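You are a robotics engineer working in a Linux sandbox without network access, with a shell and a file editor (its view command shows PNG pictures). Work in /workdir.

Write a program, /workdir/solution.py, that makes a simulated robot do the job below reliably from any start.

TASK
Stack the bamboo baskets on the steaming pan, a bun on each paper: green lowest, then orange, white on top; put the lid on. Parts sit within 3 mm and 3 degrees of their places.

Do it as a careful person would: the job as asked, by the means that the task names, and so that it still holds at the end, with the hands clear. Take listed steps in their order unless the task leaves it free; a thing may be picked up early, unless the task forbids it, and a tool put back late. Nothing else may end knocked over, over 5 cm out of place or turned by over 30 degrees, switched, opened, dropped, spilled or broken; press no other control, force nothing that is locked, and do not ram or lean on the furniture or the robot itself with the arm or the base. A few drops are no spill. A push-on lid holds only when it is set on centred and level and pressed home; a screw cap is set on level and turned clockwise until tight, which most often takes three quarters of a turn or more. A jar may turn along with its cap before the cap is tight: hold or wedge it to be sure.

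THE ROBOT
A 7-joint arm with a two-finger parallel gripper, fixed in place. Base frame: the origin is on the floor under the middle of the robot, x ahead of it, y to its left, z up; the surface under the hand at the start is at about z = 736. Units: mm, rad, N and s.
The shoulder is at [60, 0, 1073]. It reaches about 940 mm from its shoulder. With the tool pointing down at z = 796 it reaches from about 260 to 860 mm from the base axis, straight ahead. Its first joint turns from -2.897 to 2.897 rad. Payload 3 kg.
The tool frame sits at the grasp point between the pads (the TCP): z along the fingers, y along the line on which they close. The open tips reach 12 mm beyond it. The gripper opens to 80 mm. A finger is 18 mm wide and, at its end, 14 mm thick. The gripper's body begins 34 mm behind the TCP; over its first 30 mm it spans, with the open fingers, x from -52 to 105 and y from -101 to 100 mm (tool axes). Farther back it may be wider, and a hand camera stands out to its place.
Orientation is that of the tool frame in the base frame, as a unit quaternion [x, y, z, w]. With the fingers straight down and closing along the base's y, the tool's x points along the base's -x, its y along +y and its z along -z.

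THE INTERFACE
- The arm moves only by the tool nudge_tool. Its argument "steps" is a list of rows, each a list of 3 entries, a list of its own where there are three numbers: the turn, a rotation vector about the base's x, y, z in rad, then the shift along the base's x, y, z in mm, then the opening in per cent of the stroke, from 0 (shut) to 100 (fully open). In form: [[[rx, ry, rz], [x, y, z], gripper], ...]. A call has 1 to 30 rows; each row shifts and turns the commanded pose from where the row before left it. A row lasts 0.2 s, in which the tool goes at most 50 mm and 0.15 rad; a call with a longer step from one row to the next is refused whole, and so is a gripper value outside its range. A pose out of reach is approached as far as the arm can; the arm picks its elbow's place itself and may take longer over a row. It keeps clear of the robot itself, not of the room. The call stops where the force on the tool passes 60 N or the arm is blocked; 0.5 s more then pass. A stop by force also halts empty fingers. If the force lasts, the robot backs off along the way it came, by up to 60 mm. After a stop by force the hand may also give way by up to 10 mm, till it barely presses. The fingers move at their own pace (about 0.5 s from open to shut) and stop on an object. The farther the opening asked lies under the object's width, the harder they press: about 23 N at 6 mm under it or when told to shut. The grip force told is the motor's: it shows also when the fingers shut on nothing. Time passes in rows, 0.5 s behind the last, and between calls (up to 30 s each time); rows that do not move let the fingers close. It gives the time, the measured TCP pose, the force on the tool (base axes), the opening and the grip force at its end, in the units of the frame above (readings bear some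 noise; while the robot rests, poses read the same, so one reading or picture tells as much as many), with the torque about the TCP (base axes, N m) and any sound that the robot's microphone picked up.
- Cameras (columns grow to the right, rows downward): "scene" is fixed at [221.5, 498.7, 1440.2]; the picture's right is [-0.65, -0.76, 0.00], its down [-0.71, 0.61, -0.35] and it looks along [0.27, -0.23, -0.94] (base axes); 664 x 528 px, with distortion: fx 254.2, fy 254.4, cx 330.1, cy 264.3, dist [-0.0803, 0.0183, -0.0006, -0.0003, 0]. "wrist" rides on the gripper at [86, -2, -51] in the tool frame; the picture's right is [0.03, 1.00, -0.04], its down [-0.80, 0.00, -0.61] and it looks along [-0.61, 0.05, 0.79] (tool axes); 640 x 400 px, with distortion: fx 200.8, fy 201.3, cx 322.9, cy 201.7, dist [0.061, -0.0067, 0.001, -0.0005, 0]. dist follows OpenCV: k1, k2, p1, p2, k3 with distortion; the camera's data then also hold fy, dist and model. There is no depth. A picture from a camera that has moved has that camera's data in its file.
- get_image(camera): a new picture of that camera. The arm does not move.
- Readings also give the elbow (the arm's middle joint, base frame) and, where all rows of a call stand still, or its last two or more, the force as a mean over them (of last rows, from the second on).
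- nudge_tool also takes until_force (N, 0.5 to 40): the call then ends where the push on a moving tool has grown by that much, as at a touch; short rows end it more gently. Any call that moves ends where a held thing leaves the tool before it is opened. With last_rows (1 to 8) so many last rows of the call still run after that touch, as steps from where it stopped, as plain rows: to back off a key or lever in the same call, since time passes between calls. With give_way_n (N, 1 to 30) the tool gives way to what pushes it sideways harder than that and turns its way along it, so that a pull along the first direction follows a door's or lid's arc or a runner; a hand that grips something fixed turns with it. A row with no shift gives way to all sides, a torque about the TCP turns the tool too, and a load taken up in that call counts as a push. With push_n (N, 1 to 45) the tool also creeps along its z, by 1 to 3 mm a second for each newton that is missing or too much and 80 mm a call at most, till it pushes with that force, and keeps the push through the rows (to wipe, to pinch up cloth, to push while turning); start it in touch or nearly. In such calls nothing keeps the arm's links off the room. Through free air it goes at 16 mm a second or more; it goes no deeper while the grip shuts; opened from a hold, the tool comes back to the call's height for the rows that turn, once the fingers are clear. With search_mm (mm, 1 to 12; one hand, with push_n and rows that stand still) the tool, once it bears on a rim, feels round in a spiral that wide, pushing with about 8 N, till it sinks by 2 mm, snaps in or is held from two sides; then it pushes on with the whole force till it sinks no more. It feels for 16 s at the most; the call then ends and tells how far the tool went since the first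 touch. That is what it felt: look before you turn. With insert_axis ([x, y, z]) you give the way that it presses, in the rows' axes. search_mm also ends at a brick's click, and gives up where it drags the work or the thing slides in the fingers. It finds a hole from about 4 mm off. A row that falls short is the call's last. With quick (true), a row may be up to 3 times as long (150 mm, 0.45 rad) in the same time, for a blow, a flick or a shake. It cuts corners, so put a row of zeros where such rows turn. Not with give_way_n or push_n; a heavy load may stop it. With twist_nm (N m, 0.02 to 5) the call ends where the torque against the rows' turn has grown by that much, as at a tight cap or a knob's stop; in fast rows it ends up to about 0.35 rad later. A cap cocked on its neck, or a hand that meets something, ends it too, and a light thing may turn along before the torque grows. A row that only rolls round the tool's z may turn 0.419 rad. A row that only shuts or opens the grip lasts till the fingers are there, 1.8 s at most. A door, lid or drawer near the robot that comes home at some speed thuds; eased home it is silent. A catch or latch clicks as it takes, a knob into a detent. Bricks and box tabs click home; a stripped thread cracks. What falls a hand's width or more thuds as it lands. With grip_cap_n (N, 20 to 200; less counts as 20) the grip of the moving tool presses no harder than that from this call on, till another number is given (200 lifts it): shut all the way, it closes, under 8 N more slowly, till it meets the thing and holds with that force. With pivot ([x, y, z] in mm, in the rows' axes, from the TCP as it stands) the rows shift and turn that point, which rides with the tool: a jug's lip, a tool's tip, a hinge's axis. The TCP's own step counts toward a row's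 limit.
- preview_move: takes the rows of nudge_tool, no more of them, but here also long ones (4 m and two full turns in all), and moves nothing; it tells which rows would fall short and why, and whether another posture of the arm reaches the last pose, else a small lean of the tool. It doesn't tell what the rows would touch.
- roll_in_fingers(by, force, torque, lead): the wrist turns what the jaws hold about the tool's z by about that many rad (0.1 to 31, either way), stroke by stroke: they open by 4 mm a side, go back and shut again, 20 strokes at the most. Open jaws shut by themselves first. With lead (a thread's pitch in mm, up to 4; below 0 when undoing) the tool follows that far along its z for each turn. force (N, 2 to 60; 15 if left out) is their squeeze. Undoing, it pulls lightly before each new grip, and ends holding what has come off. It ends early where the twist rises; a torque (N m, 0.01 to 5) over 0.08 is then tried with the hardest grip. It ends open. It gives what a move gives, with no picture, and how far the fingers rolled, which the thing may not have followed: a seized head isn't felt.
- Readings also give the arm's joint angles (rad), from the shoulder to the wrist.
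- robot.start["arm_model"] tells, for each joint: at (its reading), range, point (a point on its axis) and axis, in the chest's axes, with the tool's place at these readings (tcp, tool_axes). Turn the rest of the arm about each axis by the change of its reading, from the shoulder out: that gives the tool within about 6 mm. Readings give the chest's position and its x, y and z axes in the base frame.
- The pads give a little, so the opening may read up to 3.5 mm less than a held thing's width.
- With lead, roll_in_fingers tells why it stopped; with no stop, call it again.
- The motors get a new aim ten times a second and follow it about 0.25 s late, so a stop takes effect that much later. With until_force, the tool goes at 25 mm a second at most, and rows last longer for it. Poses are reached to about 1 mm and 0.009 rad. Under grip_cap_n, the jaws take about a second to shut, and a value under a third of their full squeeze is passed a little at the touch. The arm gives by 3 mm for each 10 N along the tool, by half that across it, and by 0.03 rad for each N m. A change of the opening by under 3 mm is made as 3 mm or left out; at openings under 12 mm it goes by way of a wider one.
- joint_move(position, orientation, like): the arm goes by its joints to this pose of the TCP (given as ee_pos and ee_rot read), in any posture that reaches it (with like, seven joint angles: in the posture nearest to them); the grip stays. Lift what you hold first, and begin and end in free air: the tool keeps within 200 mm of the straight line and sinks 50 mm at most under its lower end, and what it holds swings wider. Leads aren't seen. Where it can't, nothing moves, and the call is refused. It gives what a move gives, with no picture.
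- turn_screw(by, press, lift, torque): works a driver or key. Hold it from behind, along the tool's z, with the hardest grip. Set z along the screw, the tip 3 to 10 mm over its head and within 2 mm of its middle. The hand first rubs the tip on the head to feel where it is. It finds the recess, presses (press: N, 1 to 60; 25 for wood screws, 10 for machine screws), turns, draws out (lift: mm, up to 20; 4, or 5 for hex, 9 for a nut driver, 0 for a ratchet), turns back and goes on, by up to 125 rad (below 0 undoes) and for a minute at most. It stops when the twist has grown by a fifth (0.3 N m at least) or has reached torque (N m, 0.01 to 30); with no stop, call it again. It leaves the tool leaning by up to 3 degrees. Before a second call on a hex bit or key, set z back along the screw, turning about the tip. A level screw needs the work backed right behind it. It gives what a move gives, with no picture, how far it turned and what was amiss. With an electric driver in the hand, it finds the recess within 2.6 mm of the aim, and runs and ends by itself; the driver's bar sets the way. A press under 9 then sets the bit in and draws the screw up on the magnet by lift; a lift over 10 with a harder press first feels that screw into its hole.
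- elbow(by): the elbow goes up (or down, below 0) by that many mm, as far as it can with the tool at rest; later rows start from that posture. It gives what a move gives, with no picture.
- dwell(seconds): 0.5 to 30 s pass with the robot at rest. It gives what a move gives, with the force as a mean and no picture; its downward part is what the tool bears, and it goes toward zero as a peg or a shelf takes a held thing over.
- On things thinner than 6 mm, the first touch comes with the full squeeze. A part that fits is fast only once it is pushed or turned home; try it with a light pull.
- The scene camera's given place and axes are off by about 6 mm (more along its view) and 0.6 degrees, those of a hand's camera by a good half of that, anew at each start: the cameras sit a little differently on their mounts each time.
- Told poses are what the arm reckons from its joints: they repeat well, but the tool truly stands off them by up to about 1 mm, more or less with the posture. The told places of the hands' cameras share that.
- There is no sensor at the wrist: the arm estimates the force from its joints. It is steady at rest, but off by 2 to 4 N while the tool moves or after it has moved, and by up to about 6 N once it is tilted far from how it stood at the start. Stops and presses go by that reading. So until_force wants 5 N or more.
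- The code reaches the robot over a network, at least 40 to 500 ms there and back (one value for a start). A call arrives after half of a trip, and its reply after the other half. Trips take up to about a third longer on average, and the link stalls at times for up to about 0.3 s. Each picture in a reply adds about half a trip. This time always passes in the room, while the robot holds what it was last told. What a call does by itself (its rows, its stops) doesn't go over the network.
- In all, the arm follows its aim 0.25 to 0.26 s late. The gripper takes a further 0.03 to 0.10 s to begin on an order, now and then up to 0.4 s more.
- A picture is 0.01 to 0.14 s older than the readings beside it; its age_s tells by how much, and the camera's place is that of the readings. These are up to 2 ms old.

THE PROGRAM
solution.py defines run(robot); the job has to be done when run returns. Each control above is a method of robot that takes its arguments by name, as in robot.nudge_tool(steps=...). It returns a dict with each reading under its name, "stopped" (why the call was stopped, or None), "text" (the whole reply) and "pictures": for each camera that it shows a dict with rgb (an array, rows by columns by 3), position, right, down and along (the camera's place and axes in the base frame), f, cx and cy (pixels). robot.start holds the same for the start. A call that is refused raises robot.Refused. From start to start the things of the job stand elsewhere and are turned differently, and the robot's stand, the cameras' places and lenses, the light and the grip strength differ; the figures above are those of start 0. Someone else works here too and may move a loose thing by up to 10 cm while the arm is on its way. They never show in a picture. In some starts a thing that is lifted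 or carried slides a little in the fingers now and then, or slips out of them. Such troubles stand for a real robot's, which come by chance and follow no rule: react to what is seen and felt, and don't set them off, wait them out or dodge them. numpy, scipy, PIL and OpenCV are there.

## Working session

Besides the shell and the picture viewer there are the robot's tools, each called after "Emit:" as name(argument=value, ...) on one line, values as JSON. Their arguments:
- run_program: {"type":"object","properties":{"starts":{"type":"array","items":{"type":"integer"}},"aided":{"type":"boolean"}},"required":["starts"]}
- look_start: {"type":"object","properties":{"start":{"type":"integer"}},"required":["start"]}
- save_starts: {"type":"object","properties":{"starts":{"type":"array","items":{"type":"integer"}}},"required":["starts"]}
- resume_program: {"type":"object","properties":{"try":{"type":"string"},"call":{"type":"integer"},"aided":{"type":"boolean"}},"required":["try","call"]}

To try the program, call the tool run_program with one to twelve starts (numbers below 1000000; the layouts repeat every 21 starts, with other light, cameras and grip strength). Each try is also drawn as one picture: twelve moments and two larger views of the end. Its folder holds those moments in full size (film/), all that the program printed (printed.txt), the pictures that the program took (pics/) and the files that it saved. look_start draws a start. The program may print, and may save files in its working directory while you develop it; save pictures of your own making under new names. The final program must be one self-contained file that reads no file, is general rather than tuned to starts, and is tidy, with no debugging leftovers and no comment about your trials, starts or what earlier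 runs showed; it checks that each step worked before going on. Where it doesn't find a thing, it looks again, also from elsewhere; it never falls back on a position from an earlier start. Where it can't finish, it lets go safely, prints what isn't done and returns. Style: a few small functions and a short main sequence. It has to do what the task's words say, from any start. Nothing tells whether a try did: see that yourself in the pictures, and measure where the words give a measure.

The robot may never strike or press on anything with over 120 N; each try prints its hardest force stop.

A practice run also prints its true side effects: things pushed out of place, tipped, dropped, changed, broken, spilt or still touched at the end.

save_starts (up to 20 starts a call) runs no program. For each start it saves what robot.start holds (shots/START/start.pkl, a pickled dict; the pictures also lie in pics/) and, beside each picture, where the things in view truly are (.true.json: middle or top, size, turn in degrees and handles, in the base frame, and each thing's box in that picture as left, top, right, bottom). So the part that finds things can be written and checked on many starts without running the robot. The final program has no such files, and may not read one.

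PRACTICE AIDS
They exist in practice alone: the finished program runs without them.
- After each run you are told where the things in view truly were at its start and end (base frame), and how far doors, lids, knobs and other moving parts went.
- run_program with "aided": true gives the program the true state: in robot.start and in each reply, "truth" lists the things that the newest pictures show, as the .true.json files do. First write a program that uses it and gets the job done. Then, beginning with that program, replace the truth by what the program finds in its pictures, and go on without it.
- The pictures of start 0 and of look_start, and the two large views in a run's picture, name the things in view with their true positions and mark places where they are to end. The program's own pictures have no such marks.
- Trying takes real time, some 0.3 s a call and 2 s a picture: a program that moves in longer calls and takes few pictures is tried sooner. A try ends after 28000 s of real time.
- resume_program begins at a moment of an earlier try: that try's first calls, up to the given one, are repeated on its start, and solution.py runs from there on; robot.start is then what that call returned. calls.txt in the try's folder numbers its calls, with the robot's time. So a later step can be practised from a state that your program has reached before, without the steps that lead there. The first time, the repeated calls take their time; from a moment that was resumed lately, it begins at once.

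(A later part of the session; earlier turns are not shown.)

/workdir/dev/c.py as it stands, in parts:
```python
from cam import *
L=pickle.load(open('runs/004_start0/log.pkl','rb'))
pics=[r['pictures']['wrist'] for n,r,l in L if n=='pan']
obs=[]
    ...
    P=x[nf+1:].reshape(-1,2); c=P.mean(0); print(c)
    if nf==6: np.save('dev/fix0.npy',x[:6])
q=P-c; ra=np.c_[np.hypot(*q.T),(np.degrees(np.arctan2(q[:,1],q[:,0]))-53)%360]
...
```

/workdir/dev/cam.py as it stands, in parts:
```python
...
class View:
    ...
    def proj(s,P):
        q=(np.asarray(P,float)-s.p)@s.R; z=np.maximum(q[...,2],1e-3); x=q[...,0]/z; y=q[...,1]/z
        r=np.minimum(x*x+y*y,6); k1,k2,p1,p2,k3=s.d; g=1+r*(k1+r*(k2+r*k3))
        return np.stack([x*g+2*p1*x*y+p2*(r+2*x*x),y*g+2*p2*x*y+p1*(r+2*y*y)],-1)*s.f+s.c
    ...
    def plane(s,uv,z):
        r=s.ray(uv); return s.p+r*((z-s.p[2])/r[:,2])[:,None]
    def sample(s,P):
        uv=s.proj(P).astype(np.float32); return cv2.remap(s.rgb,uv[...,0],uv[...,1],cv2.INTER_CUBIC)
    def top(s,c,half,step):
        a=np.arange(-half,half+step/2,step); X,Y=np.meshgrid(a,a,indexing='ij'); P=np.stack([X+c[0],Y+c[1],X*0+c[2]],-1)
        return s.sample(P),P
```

```bash
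cd /workdir; cat > dev/d.py <<'E'
from cam import *
fix=np.load('dev/fix0.npy')
L=pickle.load(open('runs/004_start0/log.pkl','rb'))+pickle.load(open('runs/003_start0/log.pkl','rb'))
s=.978; z0=735.6
def emap(views,c,rs,zs):
    a=np.linspace(0,2*np.pi,90,endpoint=False); out=0
    R,Z,A=np.meshgrid(rs,zs,a)
    P=np.stack([c[0]+s*R*np.cos(A),c[1]+s*R*np.sin(A),z0+s*Z],-1)
    for v in views:
        uv=v.proj(P); t=np.roll(uv,1,2)-np.roll(uv,-1,2); t/=np.linalg.norm(t,axis=-1,keepdims=True)
        g=np.log(v.rgb.astype(np.float32).mean(2)+20); gy,gx=np.gradient(g)
        f=lambda im:ndi.map_coordinates(im,[uv[...,1],uv[...,0]],order=1)
        out=out+np.sqrt(np.abs(f(gx)*t[...,1]-f(gy)*t[...,0])).mean(2)
    return out
outs=[]
for names,c,R in [(('pan','pan2'),[523.6,387.8],86),(('b','b2','b3'),[409,536],75),(('lid','lid2'),[203,636],75)]:
    V=[View(r['pictures']['wrist'],fix) for n,r,l in L if n in names]
    best=max(((emap(V,np.add(c,[dx,dy]),np.arange(R-14,R+2,1),np.arange(10,66,1))**6).sum(),dx,dy) for dx in np.arange(-1,1.1,.5) for dy in np.arange(-1,1.1,.5)) if R==75 else (0,0,0)
    print(best); c=np.add(c,best[1:])
    m=emap(V,c,np.arange(0,90,.25),np.arange(-2,70,.25)); m=np.nan_to_num(m); m=(m-np.median(m)*.7)/(m.max()-np.median(m)*.7)
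    im=cv2.resize(cv2.applyColorMap((np.clip(m,0,1)*255).astype(np.uint8),cv2.COLORMAP_INFERNO),None,fx=2,fy=2)[::-1].copy()
    for r in range(0,90,10): cv2.line(im,(r*8,0),(r*8,12),(255,255,255)); cv2.putText(im,str(r),(r*8+2,22),0,.4,(255,255,255))
    for z in range(0,70,10): y=im.shape[0]-(z+2)*8; cv2.line(im,(700,y),(720,y),(255,255,255)); cv2.putText(im,str(z),(700,y-2),0,.4,(255,255,255))
    pk=np.argwhere((m==ndi.maximum_filter(m,7))&(m>.5)); print([(j*.25,i*.25-2,round(m[i,j],2)) for i,j in pk.tolist()])
    outs.append(im[:,300:] if 'lid' not in names else im)
cv2.imwrite('dev/v1.png',np.hstack(outs))
V=[View(r['pictures']['wrist'],fix) for n,r,l in L if n in ('b','b2','b3')]
o=[]
for v in V:
    im,P=v.top([409,536,z0+12],70,.25); f=im.astype(float); m=(f[...,2]>.8*f[...,0])&(f[...,0]>120)
    lab,n=ndi.label(m); q=[(P[lab==i].mean(0),(lab==i).sum()/16) for i in range(1,n+1) if (lab==i).sum()>12000]
    print([(np.round(a[:2]-[409,536],1).tolist(),round((b/np.pi)**.5/s,2)) for a,b in q], v.p-[409,536,z0+12])
crop=lambda n,b,k:cv2.resize([r for m,r,l in L if m==n][-1]['pictures']['wrist']['rgb'][b[1]:b[3],b[0]:b[2],::-1],None,fx=k,fy=k,interpolation=cv2.INTER_CUBIC)[::-1,::-1]
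cv2.imwrite('dev/v2.png',np.hstack([crop('b3',(220,15,410,185),3.5),crop('lid2',(220,10,410,180),3.5),crop('pan2',(30,40,220,210),3.5)]))
E
python3 dev/d.py 2>&1 | sed 's/np.float64//g'
```

```text
/workdir/dev/d.py:10: RuntimeWarning: invalid value encountered in divide
  uv=v.proj(P); t=np.roll(uv,1,2)-np.roll(uv,-1,2); t/=np.linalg.norm(t,axis=-1,keepdims=True)
(0, 0, 0)
[(68.0, 56.25, (0.53)), (86.0, 57.5, (1.0)), (65.75, 58.25, (0.52)), (66.0, 63.0, (0.61))]
((7921.358697258205), (1.0), (-0.5))
[(65.5, 7.5, (0.52)), (6.5, 12.0, (0.84)), (9.25, 12.25, (0.96)), (7.5, 16.5, (0.76)), (0.25, 28.75, (0.66)), (1.5, 31.5, (0.72)), (0.25, 34.75, (0.8)), (3.75, 38.25, (0.52)), (2.5, 39.75, (0.6)), (75.5, 43.5, (1.0)), (0.25, 45.75, (0.63)), (68.25, 47.25, (0.65)), (0.25, 47.75, (0.56)), (65.75, 49.75, (0.77)), (68.5, 50.75, (0.76)), (65.25, 51.5, (0.74))]
((7.437413790093781), (0.5), (0.5))
[(75.0, 17.75, (1.0)), (9.25, 55.25, (0.62))]
[([-33.8, -1.9], (21.75)), ([16.9, 30.4], (21.5)), ([20.0, -29.7], (21.73))] [-42.05 -68.63 220.51]
[([-34.3, -2.0], (21.79)), ([16.7, 30.3], (21.45)), ([19.7, -29.8], (21.73))] [ 43.15 -46.62 183.6 ]
[([-27.5, -3.2], (17.36)), ([16.6, 30.1], (21.44)), ([19.7, -30.1], (21.7))] [-129.77   37.14  142.48]
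[([-34.0, -1.8], (21.96)), ([17.0, 30.7], (21.69)), ([19.9, -29.6], (21.88))] [-33.95 -57.83 192.91]
[([-34.3, -1.9], (21.88)), ([17.0, 30.8], (21.73)), ([20.0, -29.8], (21.78))] [-21.65 -39.13 142.71]
[([17.1, 31.0], (21.71))] [ -93.81 -151.97  126.41]
```

View /workdir/dev/v1.png

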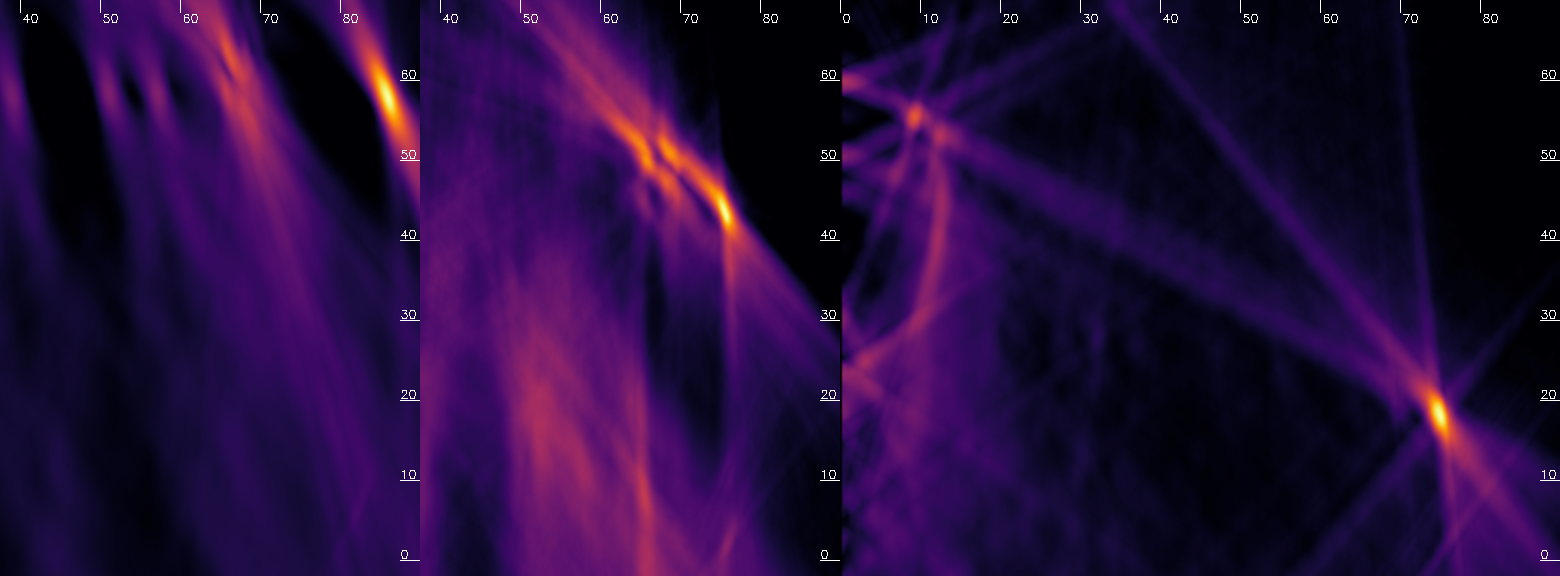

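View /workdir/dev/v2.png

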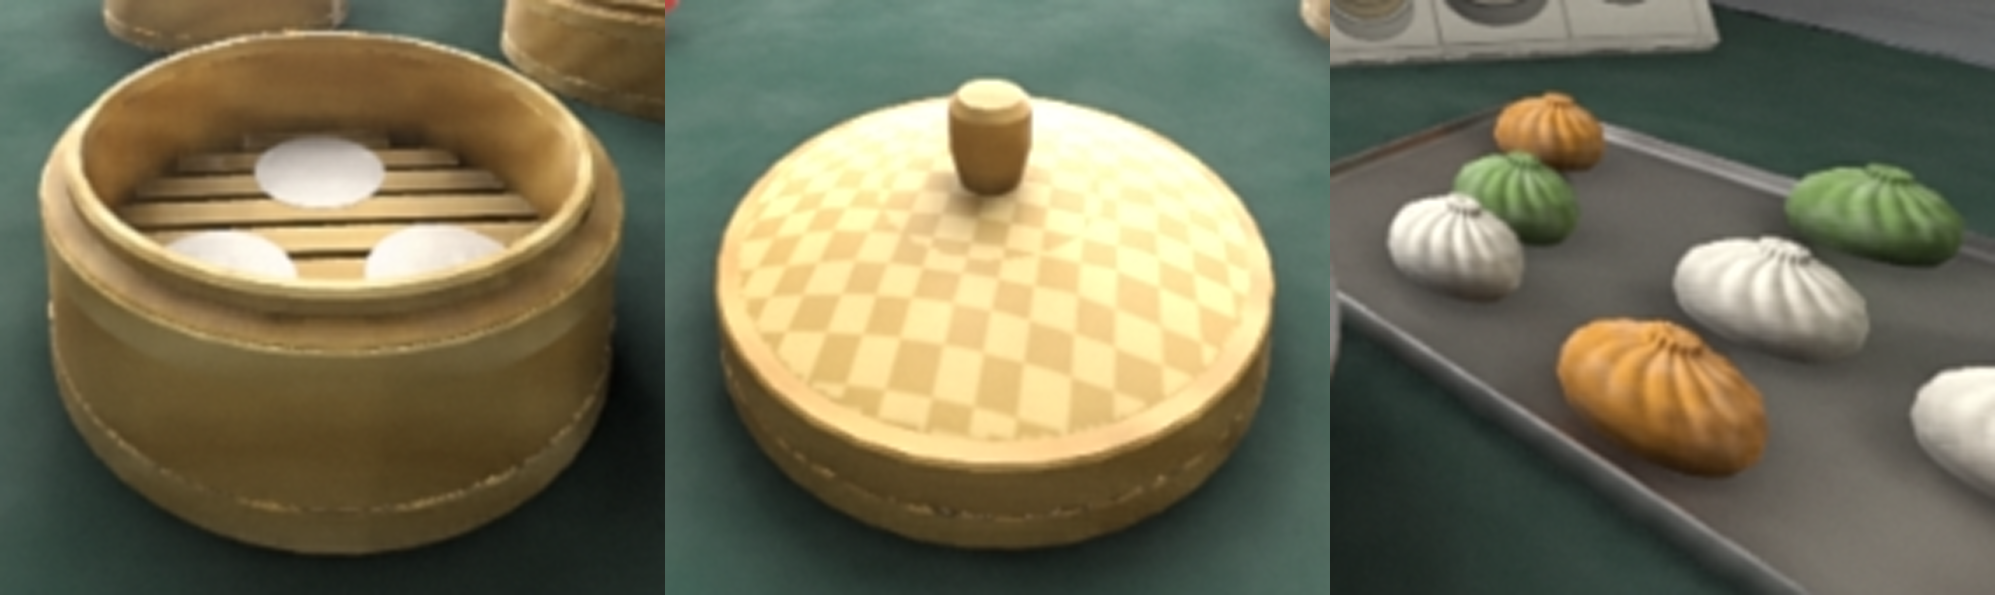

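```bash
cd /workdir; cat > dev/e.py <<'E'
from cam import *
fix=np.load('dev/fix0.npy')
L=pickle.load(open('runs/004_start0/log.pkl','rb'))+pickle.load(open('runs/003_start0/log.pkl','rb'))
n,r,l=L[1]; v=View(r['pictures']['wrist'],fix); R=Rot.from_quat(l['ee_rot']).as_matrix(); p=np.array(l['ee_pos'])
Y,Z=np.meshgrid(np.arange(-100,100,.2),np.arange(-50,20,.2))
im=v.sample(np.stack([Y*0+9,Y,Z],-1)@R.T+p)[...,::-1].copy()
for y in range(-100,100,10): cv2.line(im,((y+100)*5,0),((y+100)*5,350),(0,255,255) if y%50==0 else (0,120,120))
for z in range(-50,20,10): cv2.line(im,(0,(z+50)*5),(1000,(z+50)*5),(0,255,255) if z%50==0 else (0,120,120))
o=[]
v=View([r for m,r,l in L if m=='pan2'][0]['pictures']['wrist'],fix)
for c in ([627,253],[664,301],[724,158],[789,288]):
    d=np.array(c)-v.p[:2]; d/=np.linalg.norm(d); t=np.array([d[1],-d[0]])
    Y,Z=np.meshgrid(np.arange(-25,25,.2),np.arange(780,730,-.2))
    a=v.sample(np.stack([c[0]+Y*t[0],c[1]+Y*t[1],Z],-1))[...,::-1].copy(); a[::50]=255; a[:,25::50]=200; o.append(a)
cv2.imwrite('dev/v1.png',np.vstack([im,np.hstack(o)]))
# leaflet corners
v1=View(L[12][1]['pictures']['wrist'],fix); v2=View(L[13][1]['pictures']['wrist'],fix); v3=View(L[6][1]['pictures']['wrist'],fix)
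u=lambda x,y:(639-(x/2+100),399-(y/2+30))
print(v1.plane([u(38,1350-740),u(918,1328-740)],736))
def tri(vs,us):
    return least_squares(lambda P:np.concatenate([v.proj(P)-u for v,u in zip(vs,us)]),[900,500,900.]).x
print(tri([v2,v3],[u(172,247),(312,1146-800)]),tri([v2,v3],[u(725,242),(128,1152-800)]), v3.plane([(106,1015-800),(305,1007-800)],736))
E
python3 dev/e.py
```

```text
[[ 720.11  520.81  736.  ]
 [1041.46  231.3   736.  ]]
[ 822.14  637.19 1003.72] [1288.92  374.65 1015.54] [[1048.64  233.93  736.  ]
 [ 732.89  537.71  736.  ]]
```

View /workdir/dev/v1.png

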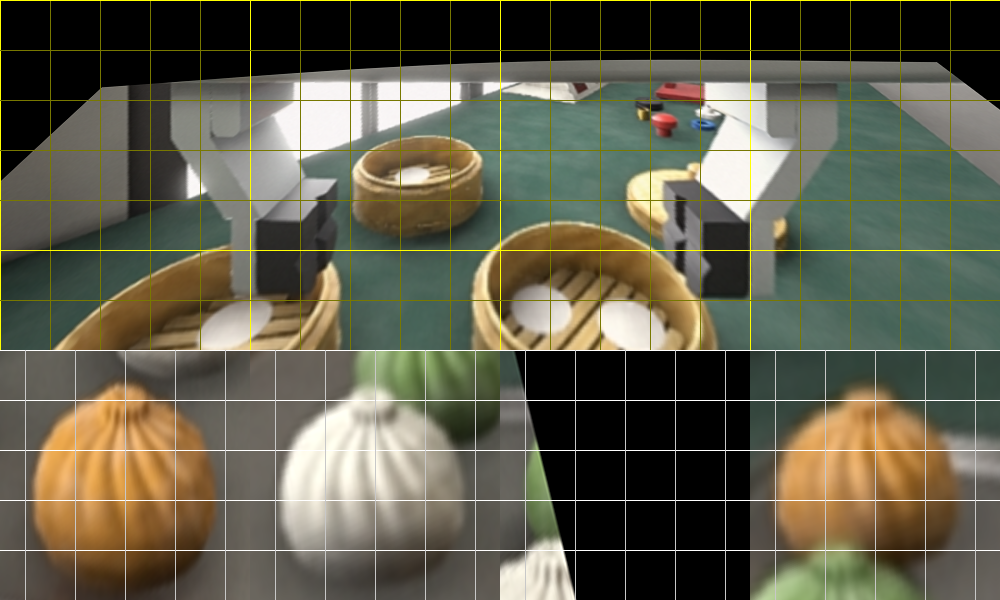

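```bash
cd /workdir; cat > solution.py <<'E'
import numpy as np, pickle, cv2
from scipy.spatial.transform import Rotation as Rot
DOWN=Rot.from_quat([0,1,0,0])
def ori(yaw,tilt=0):
    return Rot.from_euler('z',yaw)*Rot.from_euler('y',tilt)*DOWN
class Arm:
    def __init__(s,robot):
        s.r=robot; s.last=robot.start; s.g=100; s.log=[]
    def go(s,p,R,g=None,step=45,show=None,**k):
        if g is not None: s.g=g/.8
        d=np.array(p)-s.last['ee_pos']; w=(R*Rot.from_quat(s.last['ee_rot']).inv()).as_rotvec()
        n=int(max(np.linalg.norm(d)/step,np.linalg.norm(w)/.14))+1
        rows=[[list(w/n),list(d/n),s.g]]*n
        for i in range(0,n,30):
            s.last=s.r.nudge_tool(steps=rows[i:i+30],**k)
        s.say(p,R)
    def say(s,p,R):
        l=s.last
        print(l['t'],l['ee_pos'],np.round(l['ee_pos']-np.array(p),1), np.round((Rot.from_quat(l['ee_rot'])*R.inv()).as_rotvec(),3),l['wrist_force'],l['width'],l['gripper_force'],l['stopped'])
    def grip(s,g,**k):
        p,R=s.last['ee_pos'],Rot.from_quat(s.last['ee_rot'])
        s.g=g/.8; s.last=s.r.nudge_tool(steps=[[[0,0,0],[0,0,0],s.g]],**k); s.say(p,R)
    def pic(s,name,near=None,kind='bamboo'):
        r=s.r.get_image(camera='wrist'); 
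        s.log.append((name,r,s.last))
        T=[t for t in r['truth'] if kind in t['name']]
        if T:
            t=min(T,key=lambda t:np.linalg.norm(np.subtract(t['centre'],s.last['ee_pos'] if near is None else near))); print('   ',name,t['centre'],t['yaw'],t['tilt'],t['foot_top_z'])
def run(robot):
    a=Arm(robot); Z=np.array([0,0,1.]); s=.978; z0=735.6
    az=lambda c:np.arctan2(c[1],c[0]-60)
    u=lambda t:np.array([np.cos(t),np.sin(t),0])
    p=np.array([380,400,z0]); R=ori(az(p))
    a.go(p+150*Z,R,30); a.go(p+25*Z,R); a.go(p+25*Z,R); a.go(p+25*Z,R); a.grip(30); a.grip(30)
    for h in (14,12,11,10,9,8): a.go(p+h*Z,R)
    a.go(p+150*Z,R)
    b=np.array([409.7,535.8,z0]); pan=np.array([523.6,387.8,z0+58*s]); t=az(b); R=ori(t+np.pi/2); g=b-70*s*u(t)+38*s*Z
    a.go(g+50*Z,R,30); a.go(g+30*Z,R); a.pic('hover'); a.go(g,R,until_force=8); a.grip(0); a.pic('closed'); a.go(g+100*Z,R); a.pic('lifted')
    t=az(pan); R=ori(t+np.pi/2); g=pan-70*s*u(t)+38*s*Z
    a.go(g+40*Z,R); a.pic('over')
    for off in ([3,0,0],[2,0,0],[1,0,0],[-1,0,0],[-2,0,0],[-3,0,0],[0,0,0]):
        print('off',off)
        a.go(g+10*Z+off,R); a.go(g+10*Z+off,R); a.go(g-2*Z+off,R,step=2,until_force=6); a.pic('down'); 
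    a.grip(30); a.pic('rel'); a.go(g+60*Z,R); 
    R=ori(t); a.go(pan+150*Z,R,80); a.pic('view')
    bt=min([x for x in a.log[-1][1]['truth'] if 'bamboo' in x['name']],key=lambda x:np.linalg.norm(x['centre']-pan))
    for k,(bun,yaw,lean) in enumerate([([724,158],1.0,.2),([782,202],.5,0.1),([608,182],0.2,0)]):
        bun=np.array(bun+[740.]); R=ori(yaw,lean); g=bun+17*Z
        a.go(g+170*Z,R,50); a.go(g+40*Z,R); a.pic('hover',kind='frozen'); a.go(g,R,until_force=8); a.grip(0); a.pic('closed',kind='frozen'); w=a.last['width']; a.go(g+150*Z,R)
        ang=np.radians(bt['yaw']+91+120*k); q=np.array(bt['centre'][:2]+[pan[2]+10.5*s])+36*s*u(ang); print('paper',q)
        yaw=t+(ang+np.pi-t+2.3)%(2*np.pi)-2.3; print('yawrel',yaw-t)
        g=q+17*Z; a.go(g+90*Z,ori(t+.8,lean)); R=ori(yaw,lean); a.go(g+50*Z,R); a.go(g+45*Z,R); a.pic('over',kind='frozen'); a.go(g,R,until_force=6); a.pic('down',kind='frozen'); a.grip(w+6); a.pic('rel',kind='frozen')
        a.go(g-R.apply([0,0,50]),R); a.go(pan+150*Z,R,80); a.pic('view',q,'frozen'); a.pic('view',q); a.go(pan+150*Z,ori(t+.8))
    lid=np.array([203.4,636.3,z0]); R=ori(az(lid)); g=lid+46*s*Z
    a.go(g+170*Z,R,60); a.go(g+30*Z,R); a.pic('hover',kind='lid'); a.go(g,R,until_force=8); a.grip(0); a.pic('closed',kind='lid'); a.go(g+150*Z,R); a.pic('lifted',kind='lid')
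    g=pan+90*s*Z; a.go(g+40*Z,R); a.go(g+15*Z,R); a.pic('over',kind='lid'); a.go(g-2*Z,R,step=2,until_force=6); a.grip(60); a.go(g+70*Z,R); a.pic('rel',kind='lid')
    pickle.dump(a.log,open('log.pkl','wb'))
    print(' '*3000)
E
```

```text
(no output)
```

Emit:
run_program(starts=[0], aided=true)

```text
start 0: the program ran to its end; ended at 168 s after 131 calls; force stops 1, the hardest at 67 N; side effects: none; picture: runs/005_start0/film.png
truly, at the start (base frame, mm): steaming pan middle [523.0, 388.0, 767.0], turned 53.0 degrees; small bamboo basket middle [409.0, 536.0, 760.0], turned -28.0 degrees; frozen green bun middle [782.0, 202.0, 755.0], turned -146.0 degrees; frozen green bun middle [724.0, 158.0, 755.0], turned 35.0 degrees; frozen green bun middle [714.0, 291.0, 755.0], turned -96.0 degrees; small bamboo basket middle [484.0, 771.0, 760.0], turned -6.0 degrees; frozen orange bun middle [627.0, 253.0, 755.0], turned 129.0 degrees; frozen orange bun middle [608.0, 182.0, 755.0], turned 16.0 degrees; frozen orange bun middle [789.0, 288.0, 755.0], turned -51.0 degrees; small bamboo basket middle [637.0, 587.0, 760.0], turned 10.0 degrees; frozen white bun middle [697.0, 230.0, 755.0], turned 20.0 degrees; frozen white bun middle [665.0, 190.0, 755.0], turned 66.0 degrees; frozen white bun middle [664.0, 301.0, 755.0], turned -109.0 degrees; woven basket lid middle [203.0, 636.0, 763.0], turned -23.0 degrees; soup bun tray middle [705.0, 237.0, 741.0], turned -20.0 degrees
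truly, at the end (base frame, mm): steaming pan middle [522.0, 389.0, 767.0], turned 52.0 degrees; small bamboo basket middle [523.0, 390.0, 817.0], turned -44.0 degrees; frozen green bun middle [715.0, 291.0, 755.0], turned -96.0 degrees; small bamboo basket middle [484.0, 771.0, 760.0], turned -6.0 degrees; frozen orange bun middle [628.0, 253.0, 755.0], turned 129.0 degrees; frozen orange bun middle [790.0, 288.0, 755.0], turned -51.0 degrees; small bamboo basket middle [637.0, 587.0, 760.0], turned 10.0 degrees; frozen white bun middle [697.0, 231.0, 755.0], turned 20.0 degrees; frozen white bun middle [665.0, 301.0, 755.0], turned -109.0 degrees; woven basket lid middle [523.0, 389.0, 862.0], turned -23.0 degrees; soup bun tray middle [705.0, 238.0, 741.0], turned -19.0 degrees; steamer leaflet middle [943.0, 446.0, 870.0], turned -43.0 degrees
```

```bash
cd /workdir; cat $(ls -d runs/*|tail -1)/printed.txt | tr -s ' ' | cut -c1-200
```

```text
2.9 [379.5, 399.7, 886.4] [-0.5 -0.3 0.8] [-0.001 0.002 0.002] [1.2, -0.4, 0.3] 30.5 0.1 None
4.2 [380.8, 399.8, 760.8] [ 0.8 -0.2 0.2] [-0.001 0.002 -0. ] [2.1, -2.3, -0.8] 30.5 0.1 None
5.1 [379.9, 400.5, 761.0] [-0.1 0.5 0.4] [ 0.002 0.001 -0. ] [1.1, -2.0, 0.9] 30.5 0.2 None
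6.1 [380.1, 400.4, 760.1] [ 0.1 0.4 -0.5] [ 0.002 0.001 -0. ] [0.6, -1.5, -0.2] 30.5 0.0 None
7.0 [380.2, 400.3, 760.1] [ 0.1 -0.1 0. ] [0. 0. 0.] [0.6, -1.5, -0.4] 30.5 0.0 None
8.0 [380.1, 400.3, 760.1] [-0.1 0. 0. ] [-0.003 0.001 0. ] [0.6, -1.6, -0.4] 30.5 0.1 None
8.9 [381.3, 399.9, 755.8] [ 1.3 -0.1 6.2] [-0.004 -0.038 -0.005] [-0.4, -1.6, 13.5] 30.5 0.0 None
9.8 [382.0, 401.5, 756.0] [2. 1.5 8.4] [-0.007 -0.032 -0.009] [-0.3, -4.9, 28.0] 30.5 0.0 None
10.7 [382.5, 402.0, 755.7] [2.5 2. 9.1] [-0.004 -0.037 -0.012] [-1.3, -9.0, 45.0] 30.5 0.1 None
11.7 [386.7, 399.4, 753.4] [ 6.7 -0.6 7.8] [-0.023 -0.062 -0.024] [2.5, -3.2, 3.2] 30.5 0.1 stopped in row 1: the force on the tool passed its limit at 67 N (the readings are from after the stop); the
12.7 [380.9, 403.7, 757.6] [ 0.9 3.7 13. ] [ 0.009 -0.014 0.002] [2.8, -3.8, 17.7] 30.5 0.0 None
13.6 [382.1, 403.8, 754.9] [ 2.1 3.8 11.3] [-0.003 -0.048 -0.002] [1.1, -4.6, 42.7] 30.5 0.1 None
14.9 [372.7, 395.4, 862.7] [ -7.3 -4.6 -22.9] [0.017 0.088 0.012] [0.4, -1.5, -2.6] 30.5 0.0 None
18.1 [373.1, 478.9, 823.9] [0.8 0.4 1.1] [-0.004 -0.005 0.004] [-0.1, -1.0, 1.6] 30.5 0.0 None
19.0 [371.9, 478.5, 802.4] [-0.4 0. -0.4] [ 0.003 0.003 -0.002] [0.7, -1.4, 0.0] 30.5 0.0 None
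 hover [409.0, 536.0, 760.0] -28.0 0 [736.0, 785.0]
21.2 [372.5, 478.2, 772.1] [ 0.2 -0.3 -0.7] [ 0.003 0.003 -0.002] [-0.4, -1.5, 0.3] 30.5 0.0 None
22.3 [372.5, 478.2, 772.2] [0. 0. 0.1] [0. 0. 0.] [-0.3, -1.4, 0.1] 8.4 23.3 None
 closed [409.0, 537.0, 760.0] -27.0 0 [736.0, 785.0]
23.9 [372.9, 478.3, 873.6] [ 0.6 -0.2 0.8] [-0.006 -0. -0.002] [-0.8, -0.4, -2.6] 8.4 23.4 None
 lifted [409.0, 537.0, 861.0] -27.0 1 [836.0, 886.0]
25.8 [469.9, 344.0, 869.5] [-1.2 0.1 0. ] [ 0.001 -0.003 0.001] [0.6, 0.7, -1.4] 8.4 22.6 None
 over [522.0, 389.0, 857.0] -44.0 0 [833.0, 882.0]
off [3, 0, 0]
27.2 [474.0, 343.5, 839.1] [-0.1 -0.4 -0.4] [-0.002 -0.004 0.001] [0.1, -2.1, -1.9] 8.4 23.2 None
28.1 [474.9, 344.3, 840.2] [0.8 0.4 0.7] [0.003 0.005 0.001] [1.0, -1.8, -2.1] 8.4 23.5 None
30.1 [473.9, 343.6, 832.4] [-0.2 -0.3 4.9] [0.002 0.008 0.003] [0.5, -1.0, -1.6] 8.4 23.0 stopped in row 6: the force on the tool changed by as much as was asked; the commanded pose now lies on the ro
 down [524.0, 390.0, 819.0] -43.0 1 [793.0, 846.0]
off [2, 0, 0]
31.3 [473.5, 344.4, 839.9] [0.4 0.5 0.4] [-0.007 -0.01 -0.006] [0.1, -3.2, -1.2] 8.4 22.7 None
32.2 [472.7, 343.5, 839.6] [-0.4 -0.4 0.1] [0.003 0.005 0.001] [1.1, -1.1, -2.1] 8.4 23.3 None
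34.6 [473.9, 344.1, 829.0] [0.8 0.2 1.5] [ 0.001 -0.007 0.003] [-1.0, -1.4, -0.1] 8.2 23.1 stopped in row 7: the force on the tool changed by as much as was asked; the commanded pose now lies on the r
 down [525.0, 390.0, 817.0] -43.0 0 [792.0, 841.0]
off [1, 0, 0]
36.0 [471.9, 343.9, 838.9] [-0.2 0. -0.6] [0.005 0.002 0.003] [1.2, -0.4, -2.4] 8.2 23.0 None
36.9 [472.6, 344.3, 839.6] [0.5 0.4 0.1] [-0.006 0.005 -0.004] [0.6, -0.2, -0.1] 8.2 22.6 None
39.0 [471.7, 343.7, 829.0] [-0.4 -0.2 1.5] [-0.001 -0.002 -0.004] [-0.9, -2.0, 4.0] 8.4 22.3 None
 down [523.0, 389.0, 817.0] -44.0 0 [792.0, 841.0]
off [-1, 0, 0]
40.4 [469.4, 343.5, 837.7] [-0.7 -0.4 -1.8] [-0. -0. 0.005] [0.6, -1.2, -3.4] 8.4 23.1 None
41.3 [470.5, 343.9, 840.3] [0.4 0. 0.8] [-0. -0. 0.005] [1.2, 0.2, -2.2] 8.2 23.4 None
43.7 [470.5, 344.1, 829.1] [0.4 0.2 1.6] [-0. -0. -0.004] [-0.7, -1.0, 3.0] 8.4 23.4 stopped in row 7: the force on the tool changed by as much as was asked; the commanded pose now lies on the row's l
 down [522.0, 389.0, 817.0] -44.0 0 [792.0, 841.0]
off [-2, 0, 0]
45.0 [468.4, 343.7, 839.0] [-0.7 -0.2 -0.5] [-0.002 0.001 -0.004] [0.8, -1.2, -3.3] 8.4 22.7 None
45.9 [468.8, 343.8, 839.7] [-0.3 -0.1 0.2] [ 0.005 -0.004 0.005] [0.8, -1.9, -1.9] 8.4 22.6 None
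48.3 [470.3, 343.9, 828.8] [1.2 0. 1.3] [ 0.004 0.003 -0.006] [0.6, -1.2, 2.2] 8.4 23.1 stopped in row 7: the force on the tool changed by as much as was asked; the commanded pose now lies on the row'
 down [522.0, 389.0, 817.0] -44.0 0 [792.0, 841.0]
off [-3, 0, 0]
49.8 [467.1, 343.8, 840.0] [-1. -0.1 0.5] [-0.003 -0.001 0.003] [2.0, -1.7, -2.5] 8.4 23.3 None
50.8 [468.3, 343.7, 838.9] [ 0.2 -0.2 -0.6] [-0.004 0.002 0.003] [0.4, -3.0, -1.6] 8.4 23.0 None
53.0 [468.9, 343.6, 828.9] [ 0.8 -0.3 1.4] [ 0.003 -0.004 -0.006] [0.3, -0.2, 1.6] 8.2 23.1 stopped in row 6: the force on the tool changed by as much as was asked; the commanded pose now lies on the 
 down [520.0, 389.0, 817.0] -44.0 0 [792.0, 841.0]
off [0, 0, 0]
54.2 [469.5, 344.6, 839.4] [-1.6 0.7 -0.1] [ 0.002 -0.001 0.003] [0.1, -2.2, -3.4] 8.2 22.5 None
55.1 [471.8, 344.0, 839.5] [0.7 0.1 0. ] [ 0.002 -0.001 0.003] [1.2, -1.2, -0.9] 8.2 23.2 None
57.5 [471.7, 343.7, 828.7] [ 0.6 -0.2 1.2] [-0.002 0.001 -0.004] [0.7, -1.4, 0.8] 8.4 23.3 stopped in row 7: the force on the tool changed by as much as was asked; the commanded pose now lies on the r
 down [523.0, 389.0, 817.0] -44.0 0 [792.0, 841.0]
59.0 [471.7, 343.8, 828.8] [0. 0.1 0.1] [0. 0. 0.] [1.5, -1.0, 0.4] 30.4 0.0 None
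 rel [523.0, 389.0, 817.0] -44.0 0 [792.0, 841.0]
60.4 [470.5, 343.9, 889.2] [-0.6 0. -0.3] [-0.002 0.001 -0.006] [-0.4, -0.8, -1.9] 30.4 0.1 None
63.5 [523.7, 387.9, 942.2] [ 0.1 0.1 -0.1] [0.002 0.001 0.001] [-1.4, 0.5, -1.7] 79.8 0.1 None
 view [523.0, 389.0, 817.0] -44.0 0 [792.0, 841.0]
65.9 [724.1, 157.7, 926.6] [ 0.1 -0.3 -0.4] [0.006 0.002 0.009] [0.4, -0.5, -0.7] 49.7 0.0 None
67.2 [723.9, 158.4, 797.7] [-0.1 0.4 0.7] [-0.003 -0.003 -0.004] [1.1, -1.9, -0.8] 49.7 0.0 None
 hover [724.0, 158.0, 755.0] 35.0 0 [740.0, 769.0]
69.9 [724.0, 158.3, 756.4] [ 0. 0.3 -0.6] [-0.002 0.003 0.003] [2.1, -1.0, -0.6] 49.7 0.1 None
71.5 [723.6, 158.3, 756.5] [-0.4 0. 0.1] [ 0.003 -0.001 -0. ] [0.7, -0.9, -0.6] 34.6 23.3 None
 closed [723.0, 159.0, 755.0] 36.0 0 [740.0, 770.0]
73.3 [723.7, 157.1, 907.1] [-0.3 -0.9 0.1] [0. 0.003 0.002] [0.5, 0.2, -1.9] 34.6 22.8 None
paper [547.01179826 414.74950113 802.593 ]
yawrel 3.2652949581809074
75.5 [547.4, 415.5, 909.5] [ 0.4 0.8 -0.1] [-0. -0.006 -0.005] [-1.8, -1.7, -0.3] 34.4 22.7 None
79.8 [547.8, 415.3, 870.4] [0.8 0.6 0.8] [-0. -0.003 -0.004] [-0.6, -2.2, -1.2] 34.4 22.5 None
80.7 [546.7, 414.5, 864.5] [-0.3 -0.2 -0.1] [ 0.001 -0.003 0.005] [-1.0, 0.8, 0.1] 34.4 22.6 None
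 over [547.0, 416.0, 862.0] -151.0 0 [847.0, 877.0]
84.1 [546.7, 415.3, 821.3] [-0.3 0.6 1.7] [ 0.001 -0.003 0.003] [0.1, -1.3, 0.8] 34.4 23.1 stopped in row 1: the force on the tool changed by as much as was asked; the commanded pose now lies on the r
 down [547.0, 416.0, 819.0] -151.0 0 [804.0, 834.0]
85.5 [546.8, 415.4, 821.3] [0.1 0.1 0. ] [-0.007 0.006 -0. ] [0.1, -2.2, -0.3] 40.4 0.1 None
 rel [547.0, 416.0, 819.0] -151.0 0 [804.0, 834.0]
87.0 [540.4, 407.0, 867.7] [ 0.2 -0.5 -0.9] [-0.001 -0.001 -0.006] [0.8, -0.6, -1.1] 40.4 0.1 None
88.2 [523.8, 388.0, 942.4] [0.2 0.2 0.1] [-0.001 -0.002 0.002] [0.1, -1.0, -0.1] 80.0 0.1 None
 view [547.0, 416.0, 819.0] -151.0 0 [804.0, 834.0]
 view [523.0, 389.0, 817.0] -44.0 0 [792.0, 841.0]
93.1 [523.8, 388.6, 943.3] [0.2 0.8 1. ] [-0. -0.003 -0.004] [0.6, -1.8, -0.1] 80.0 0.0 None
95.5 [782.0, 202.5, 926.6] [ 0. 0.5 -0.4] [-0.003 0.005 0. ] [1.4, -0.9, -1.4] 50.0 0.1 None
97.0 [782.2, 201.4, 796.6] [ 0.2 -0.6 -0.4] [-0.002 -0.005 0.004] [0.1, -0.7, -2.7] 50.0 0.1 None
 hover [782.0, 202.0, 755.0] -146.0 0 [740.0, 769.0]
99.9 [781.9, 201.1, 759.7] [-0.1 -0.9 2.7] [-0.002 -0.005 0.004] [1.2, -2.4, -0.1] 50.0 0.1 stopped in row 1: the force on the tool changed by as much as was asked; the commanded pose now lies on the 
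101.5 [781.8, 201.5, 759.9] [-0.1 0.4 0.2] [ 0.007 0.006 -0.002] [0.2, -0.8, -1.2] 34.9 23.4 None
 closed [782.0, 202.0, 755.0] -146.0 0 [740.0, 769.0]
103.3 [782.3, 201.4, 906.2] [ 0.3 -0.6 -0.8] [-0.006 0.002 -0.006] [0.3, 0.1, -0.9] 34.9 22.9 None
paper [488.69437876 396.92007672 802.593 ]
yawrel -0.9234952466054825
105.8 [488.2, 396.8, 909.4] [-0.5 -0.1 -0.2] [ 0.001 -0.001 0.006] [1.3, -0.8, -1.4] 34.5 21.9 None
109.1 [489.1, 397.1, 869.7] [0.4 0.2 0.1] [-0.001 0.001 0. ] [0.3, -1.3, -0.2] 34.5 22.2 None
110.0 [488.3, 397.7, 864.7] [-0.4 0.8 0.1] [-0.001 0.001 0.002] [0.6, -0.5, -1.1] 34.5 22.4 None
 over [488.0, 398.0, 859.0] 178.0 0 [844.0, 874.0]
113.0 [488.7, 396.7, 824.5] [ 0. -0.2 4.9] [ 0.002 -0.004 -0.004] [1.6, -1.5, 1.9] 34.5 21.7 stopped in row 2: the force on the tool changed by as much as was asked; the commanded pose now lies on the
 down [489.0, 397.0, 819.0] 178.0 0 [804.0, 834.0]
114.3 [488.8, 396.7, 824.5] [0.1 0. 0. ] [ 0. -0. 0.002] [1.7, -1.3, 0.7] 40.5 0.0 None
 rel [489.0, 397.0, 819.0] 178.0 0 [804.0, 834.0]
115.9 [493.3, 395.4, 869.4] [-0.3 -0.4 0.1] [ 0.002 -0.004 -0.004] [1.6, -0.4, -2.5] 40.5 0.1 None
117.0 [524.2, 387.5, 943.2] [ 0.6 -0.3 0.9] [ 0.001 0.001 -0.002] [1.2, -0.1, -2.8] 80.0 0.0 None
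 view [489.0, 397.0, 819.0] 178.0 0 [804.0, 834.0]
 view [523.0, 389.0, 817.0] -44.0 0 [792.0, 841.0]
121.0 [523.9, 387.6, 941.2] [ 0.3 -0.2 -1.1] [-0.006 0. 0.012] [-0.9, -0.4, -0.8] 80.0 0.1 None
123.8 [608.0, 182.0, 926.8] [ 0. 0. -0.2] [ 0.001 -0.008 -0.01 ] [1.8, 0.2, -2.0] 50.0 0.2 None
125.1 [608.0, 181.4, 797.6] [ 0. -0.6 0.6] [-0.005 0.006 0.002] [-0.1, -1.1, -0.9] 50.0 0.0 None
 hover [609.0, 182.0, 755.0] 16.0 0 [740.0, 769.0]
128.1 [608.2, 181.9, 758.9] [ 0.2 -0.1 1.9] [0.002 0.002 0.002] [0.6, -0.9, 1.7] 50.0 0.0 stopped in row 1: the force on the tool changed by as much as was asked; the commanded pose now lies on the ro
129.7 [608.2, 181.9, 759.0] [0. 0. 0.1] [0. 0. 0.] [1.4, -0.8, 0.2] 35.0 23.0 None
 closed [608.0, 183.0, 755.0] 16.0 0 [740.0, 769.0]
131.5 [607.1, 182.0, 907.3] [-0.9 0. 0.3] [0.004 0.002 0.002] [-0.2, 0.1, -0.9] 35.0 23.3 None
paper [533.29382298 355.33042215 802.593 ]
yawrel 1.1708998557877135
134.3 [533.2, 355.3, 909.0] [-0.1 -0. -0.6] [-0. -0.006 -0.006] [0.3, -2.0, -1.1] 35.0 23.3 None
135.7 [533.6, 355.1, 869.4] [ 0.3 -0.2 -0.2] [0.002 0.003 0.001] [0.0, -1.2, -0.3] 35.0 22.6 None
136.7 [533.9, 355.1, 864.9] [ 0.6 -0.2 0.3] [0.002 0.003 0.001] [-0.2, 1.3, 0.6] 35.0 23.3 None
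 over [533.0, 356.0, 860.0] 111.0 0 [845.0, 875.0]
139.8 [533.0, 356.1, 823.6] [-0.3 0.8 4. ] [-0.002 -0.003 0.001] [0.6, -1.4, 1.2] 35.0 23.2 stopped in row 2: the force on the tool changed by as much as was asked; the commanded pose now lies on the 
 down [533.0, 357.0, 819.0] 111.0 0 [804.0, 834.0]
141.3 [533.1, 356.2, 823.7] [0.1 0.1 0.1] [0. 0. 0.] [0.5, -1.3, 0.2] 41.0 0.0 None
 rel [533.0, 357.0, 819.0] 111.0 0 [804.0, 834.0]
142.8 [533.0, 354.3, 868.7] [-0.3 -1. -0.9] [0.002 0.003 0.001] [0.0, -1.6, -0.7] 41.0 0.0 None
144.7 [524.4, 388.0, 942.7] [0.8 0.2 0.4] [-0.002 -0.003 -0. ] [1.8, -1.1, -1.7] 80.0 0.0 None
 view [533.0, 357.0, 819.0] 111.0 0 [804.0, 834.0]
 view [523.0, 389.0, 817.0] -44.0 0 [792.0, 841.0]
146.8 [523.0, 387.7, 942.3] [-0.6 -0.1 -0. ] [-0.001 -0.001 -0.004] [-0.9, -1.7, -1.8] 80.0 0.1 None
149.4 [202.9, 635.9, 950.1] [-0.5 -0.4 -0.5] [-0.003 0. 0.002] [0.9, -0.2, -1.5] 60.0 0.0 None
151.0 [203.9, 636.7, 811.1] [0.5 0.4 0.5] [0.007 0.003 0.001] [0.3, -0.8, 0.6] 60.0 0.1 None
 hover [203.0, 636.0, 763.0] -23.0 0 [736.0, 789.0]
154.0 [203.3, 636.3, 780.5] [-0.1 0. -0.1] [ 0.004 -0.005 0.001] [1.5, -1.6, 1.9] 60.0 0.2 None
155.4 [203.3, 636.3, 780.4] [ 0. 0. -0.1] [-0.003 0. -0. ] [1.7, -1.7, 1.8] 23.1 23.2 None
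 closed [203.0, 636.0, 763.0] -23.0 0 [736.0, 789.0]
157.3 [203.0, 635.9, 930.4] [-0.4 -0.4 -0.2] [-0.001 0.002 0.001] [1.5, 0.6, -2.1] 23.1 23.1 None
 lifted [203.0, 636.0, 913.0] -23.0 0 [885.0, 940.0]
161.1 [523.7, 389.0, 920.6] [0.1 1.2 0.3] [-0.003 -0.002 -0.005] [0.5, -1.3, -1.7] 23.1 22.8 None
162.8 [524.2, 387.1, 896.2] [ 0.6 -0.7 0.9] [0.003 0.005 0.003] [-0.4, -1.2, -2.6] 23.1 22.9 None
 over [524.0, 388.0, 878.0] -23.0 0 [851.0, 906.0]
165.8 [523.2, 388.7, 879.9] [-0.4 0.9 1.6] [-0.002 -0.004 0.003] [1.1, -0.9, 1.2] 23.1 22.1 stopped in row 9: the force on the tool changed by as much as was asked; the commanded pose now lies on the 
166.9 [523.2, 388.7, 879.9] [0. 0. 0.] [0. 0. 0.] [1.6, -0.2, -0.4] 60.1 0.1 None
168.0 [523.7, 387.8, 950.1] [ 0.1 0. -0.2] [-0.003 -0.002 -0.005] [0.7, -1.8, -1.3] 60.1 0.0 None
 rel [523.0, 389.0, 862.0] -23.0 0 [835.0, 889.0]
 
```

```bash
cd /workdir; grep -o "stopped in.*" runs/005_start0/printed.txt | sort | uniq | head -4; python3 - <<'E'
import pickle,cv2,numpy as np,re
L=pickle.load(open('runs/005_start0/log.pkl','rb'))
print([(i,n) for i,(n,r,l) in enumerate(L)])
print(L[4][2]['text'])
ims=[L[i][1]['pictures']['wrist']['rgb'][:,:,::-1] for i in (0,1,3,13,14,15,32,34,37)]
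cv2.imwrite('dev/v1.png',np.vstack([np.hstack(ims[i:i+3]) for i in (0,3,6)]))
E
```

```text
stopped in row 1: the force on the tool changed by as much as was asked; the commanded pose now lies on the row's line, as far along as the tool got
stopped in row 1: the force on the tool passed its limit at 67 N (the readings are from after the stop); the commanded pose is now the measured one
stopped in row 2: the force on the tool changed by as much as was asked; the commanded pose now lies on the row's line, as far along as the tool got
stopped in row 6: the force on the tool changed by as much as was asked; the commanded pose now lies on the row's line, as far along as the tool got
[(0, 'hover'), (1, 'closed'), (2, 'lifted'), (3, 'over'), (4, 'down'), (5, 'down'), (6, 'down'), (7, 'down'), (8, 'down'), (9, 'down'), (10, 'down'), (11, 'rel'), (12, 'view'), (13, 'hover'), (14, 'closed'), (15, 'over'), (16, 'down'), (17, 'rel'), (18, 'view'), (19, 'view'), (20, 'hover'), (21, 'closed'), (22, 'over'), (23, 'down'), (24, 'rel'), (25, 'view'), (26, 'view'), (27, 'hover'), (28, 'closed'), (29, 'over'), (30, 'down'), (31, 'rel'), (32, 'view'), (33, 'view'), (34, 'hover'), (35, 'closed'), (36, 'lifted'), (37, 'over'), (38, 'rel')]
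t: 30.1
ee_pos: [473.9, 343.6, 832.4]
ee_rot: [0.907, -0.422, -0.004, 0.001]
wrist_force: [0.5, -1.0, -1.6]
wrist_torque: [0.37, 0.05, 0.07]
width: 8.4
gripper_force: 23.0
joint angles: [0.065, 0.463, 0.595, 2.239, -0.473, 0.567, -1.251]
elbow: [258.9, 58.9, 1324.9]
joints allow a turn about the tool's z of: [4.363, -2.793]
chest position: [0.1, -0.2, 1073.0]
chest axes: [[1.0, 0.0, 0.0], [0.0, 1.0, 0.0], [0.0, 0.0, 1.0]]
stops so far: 1, the hardest at 67 N
stopped in row 6: the force on the tool changed by as much as was asked; the commanded pose now lies on the row's line, as far along as the tool got
```

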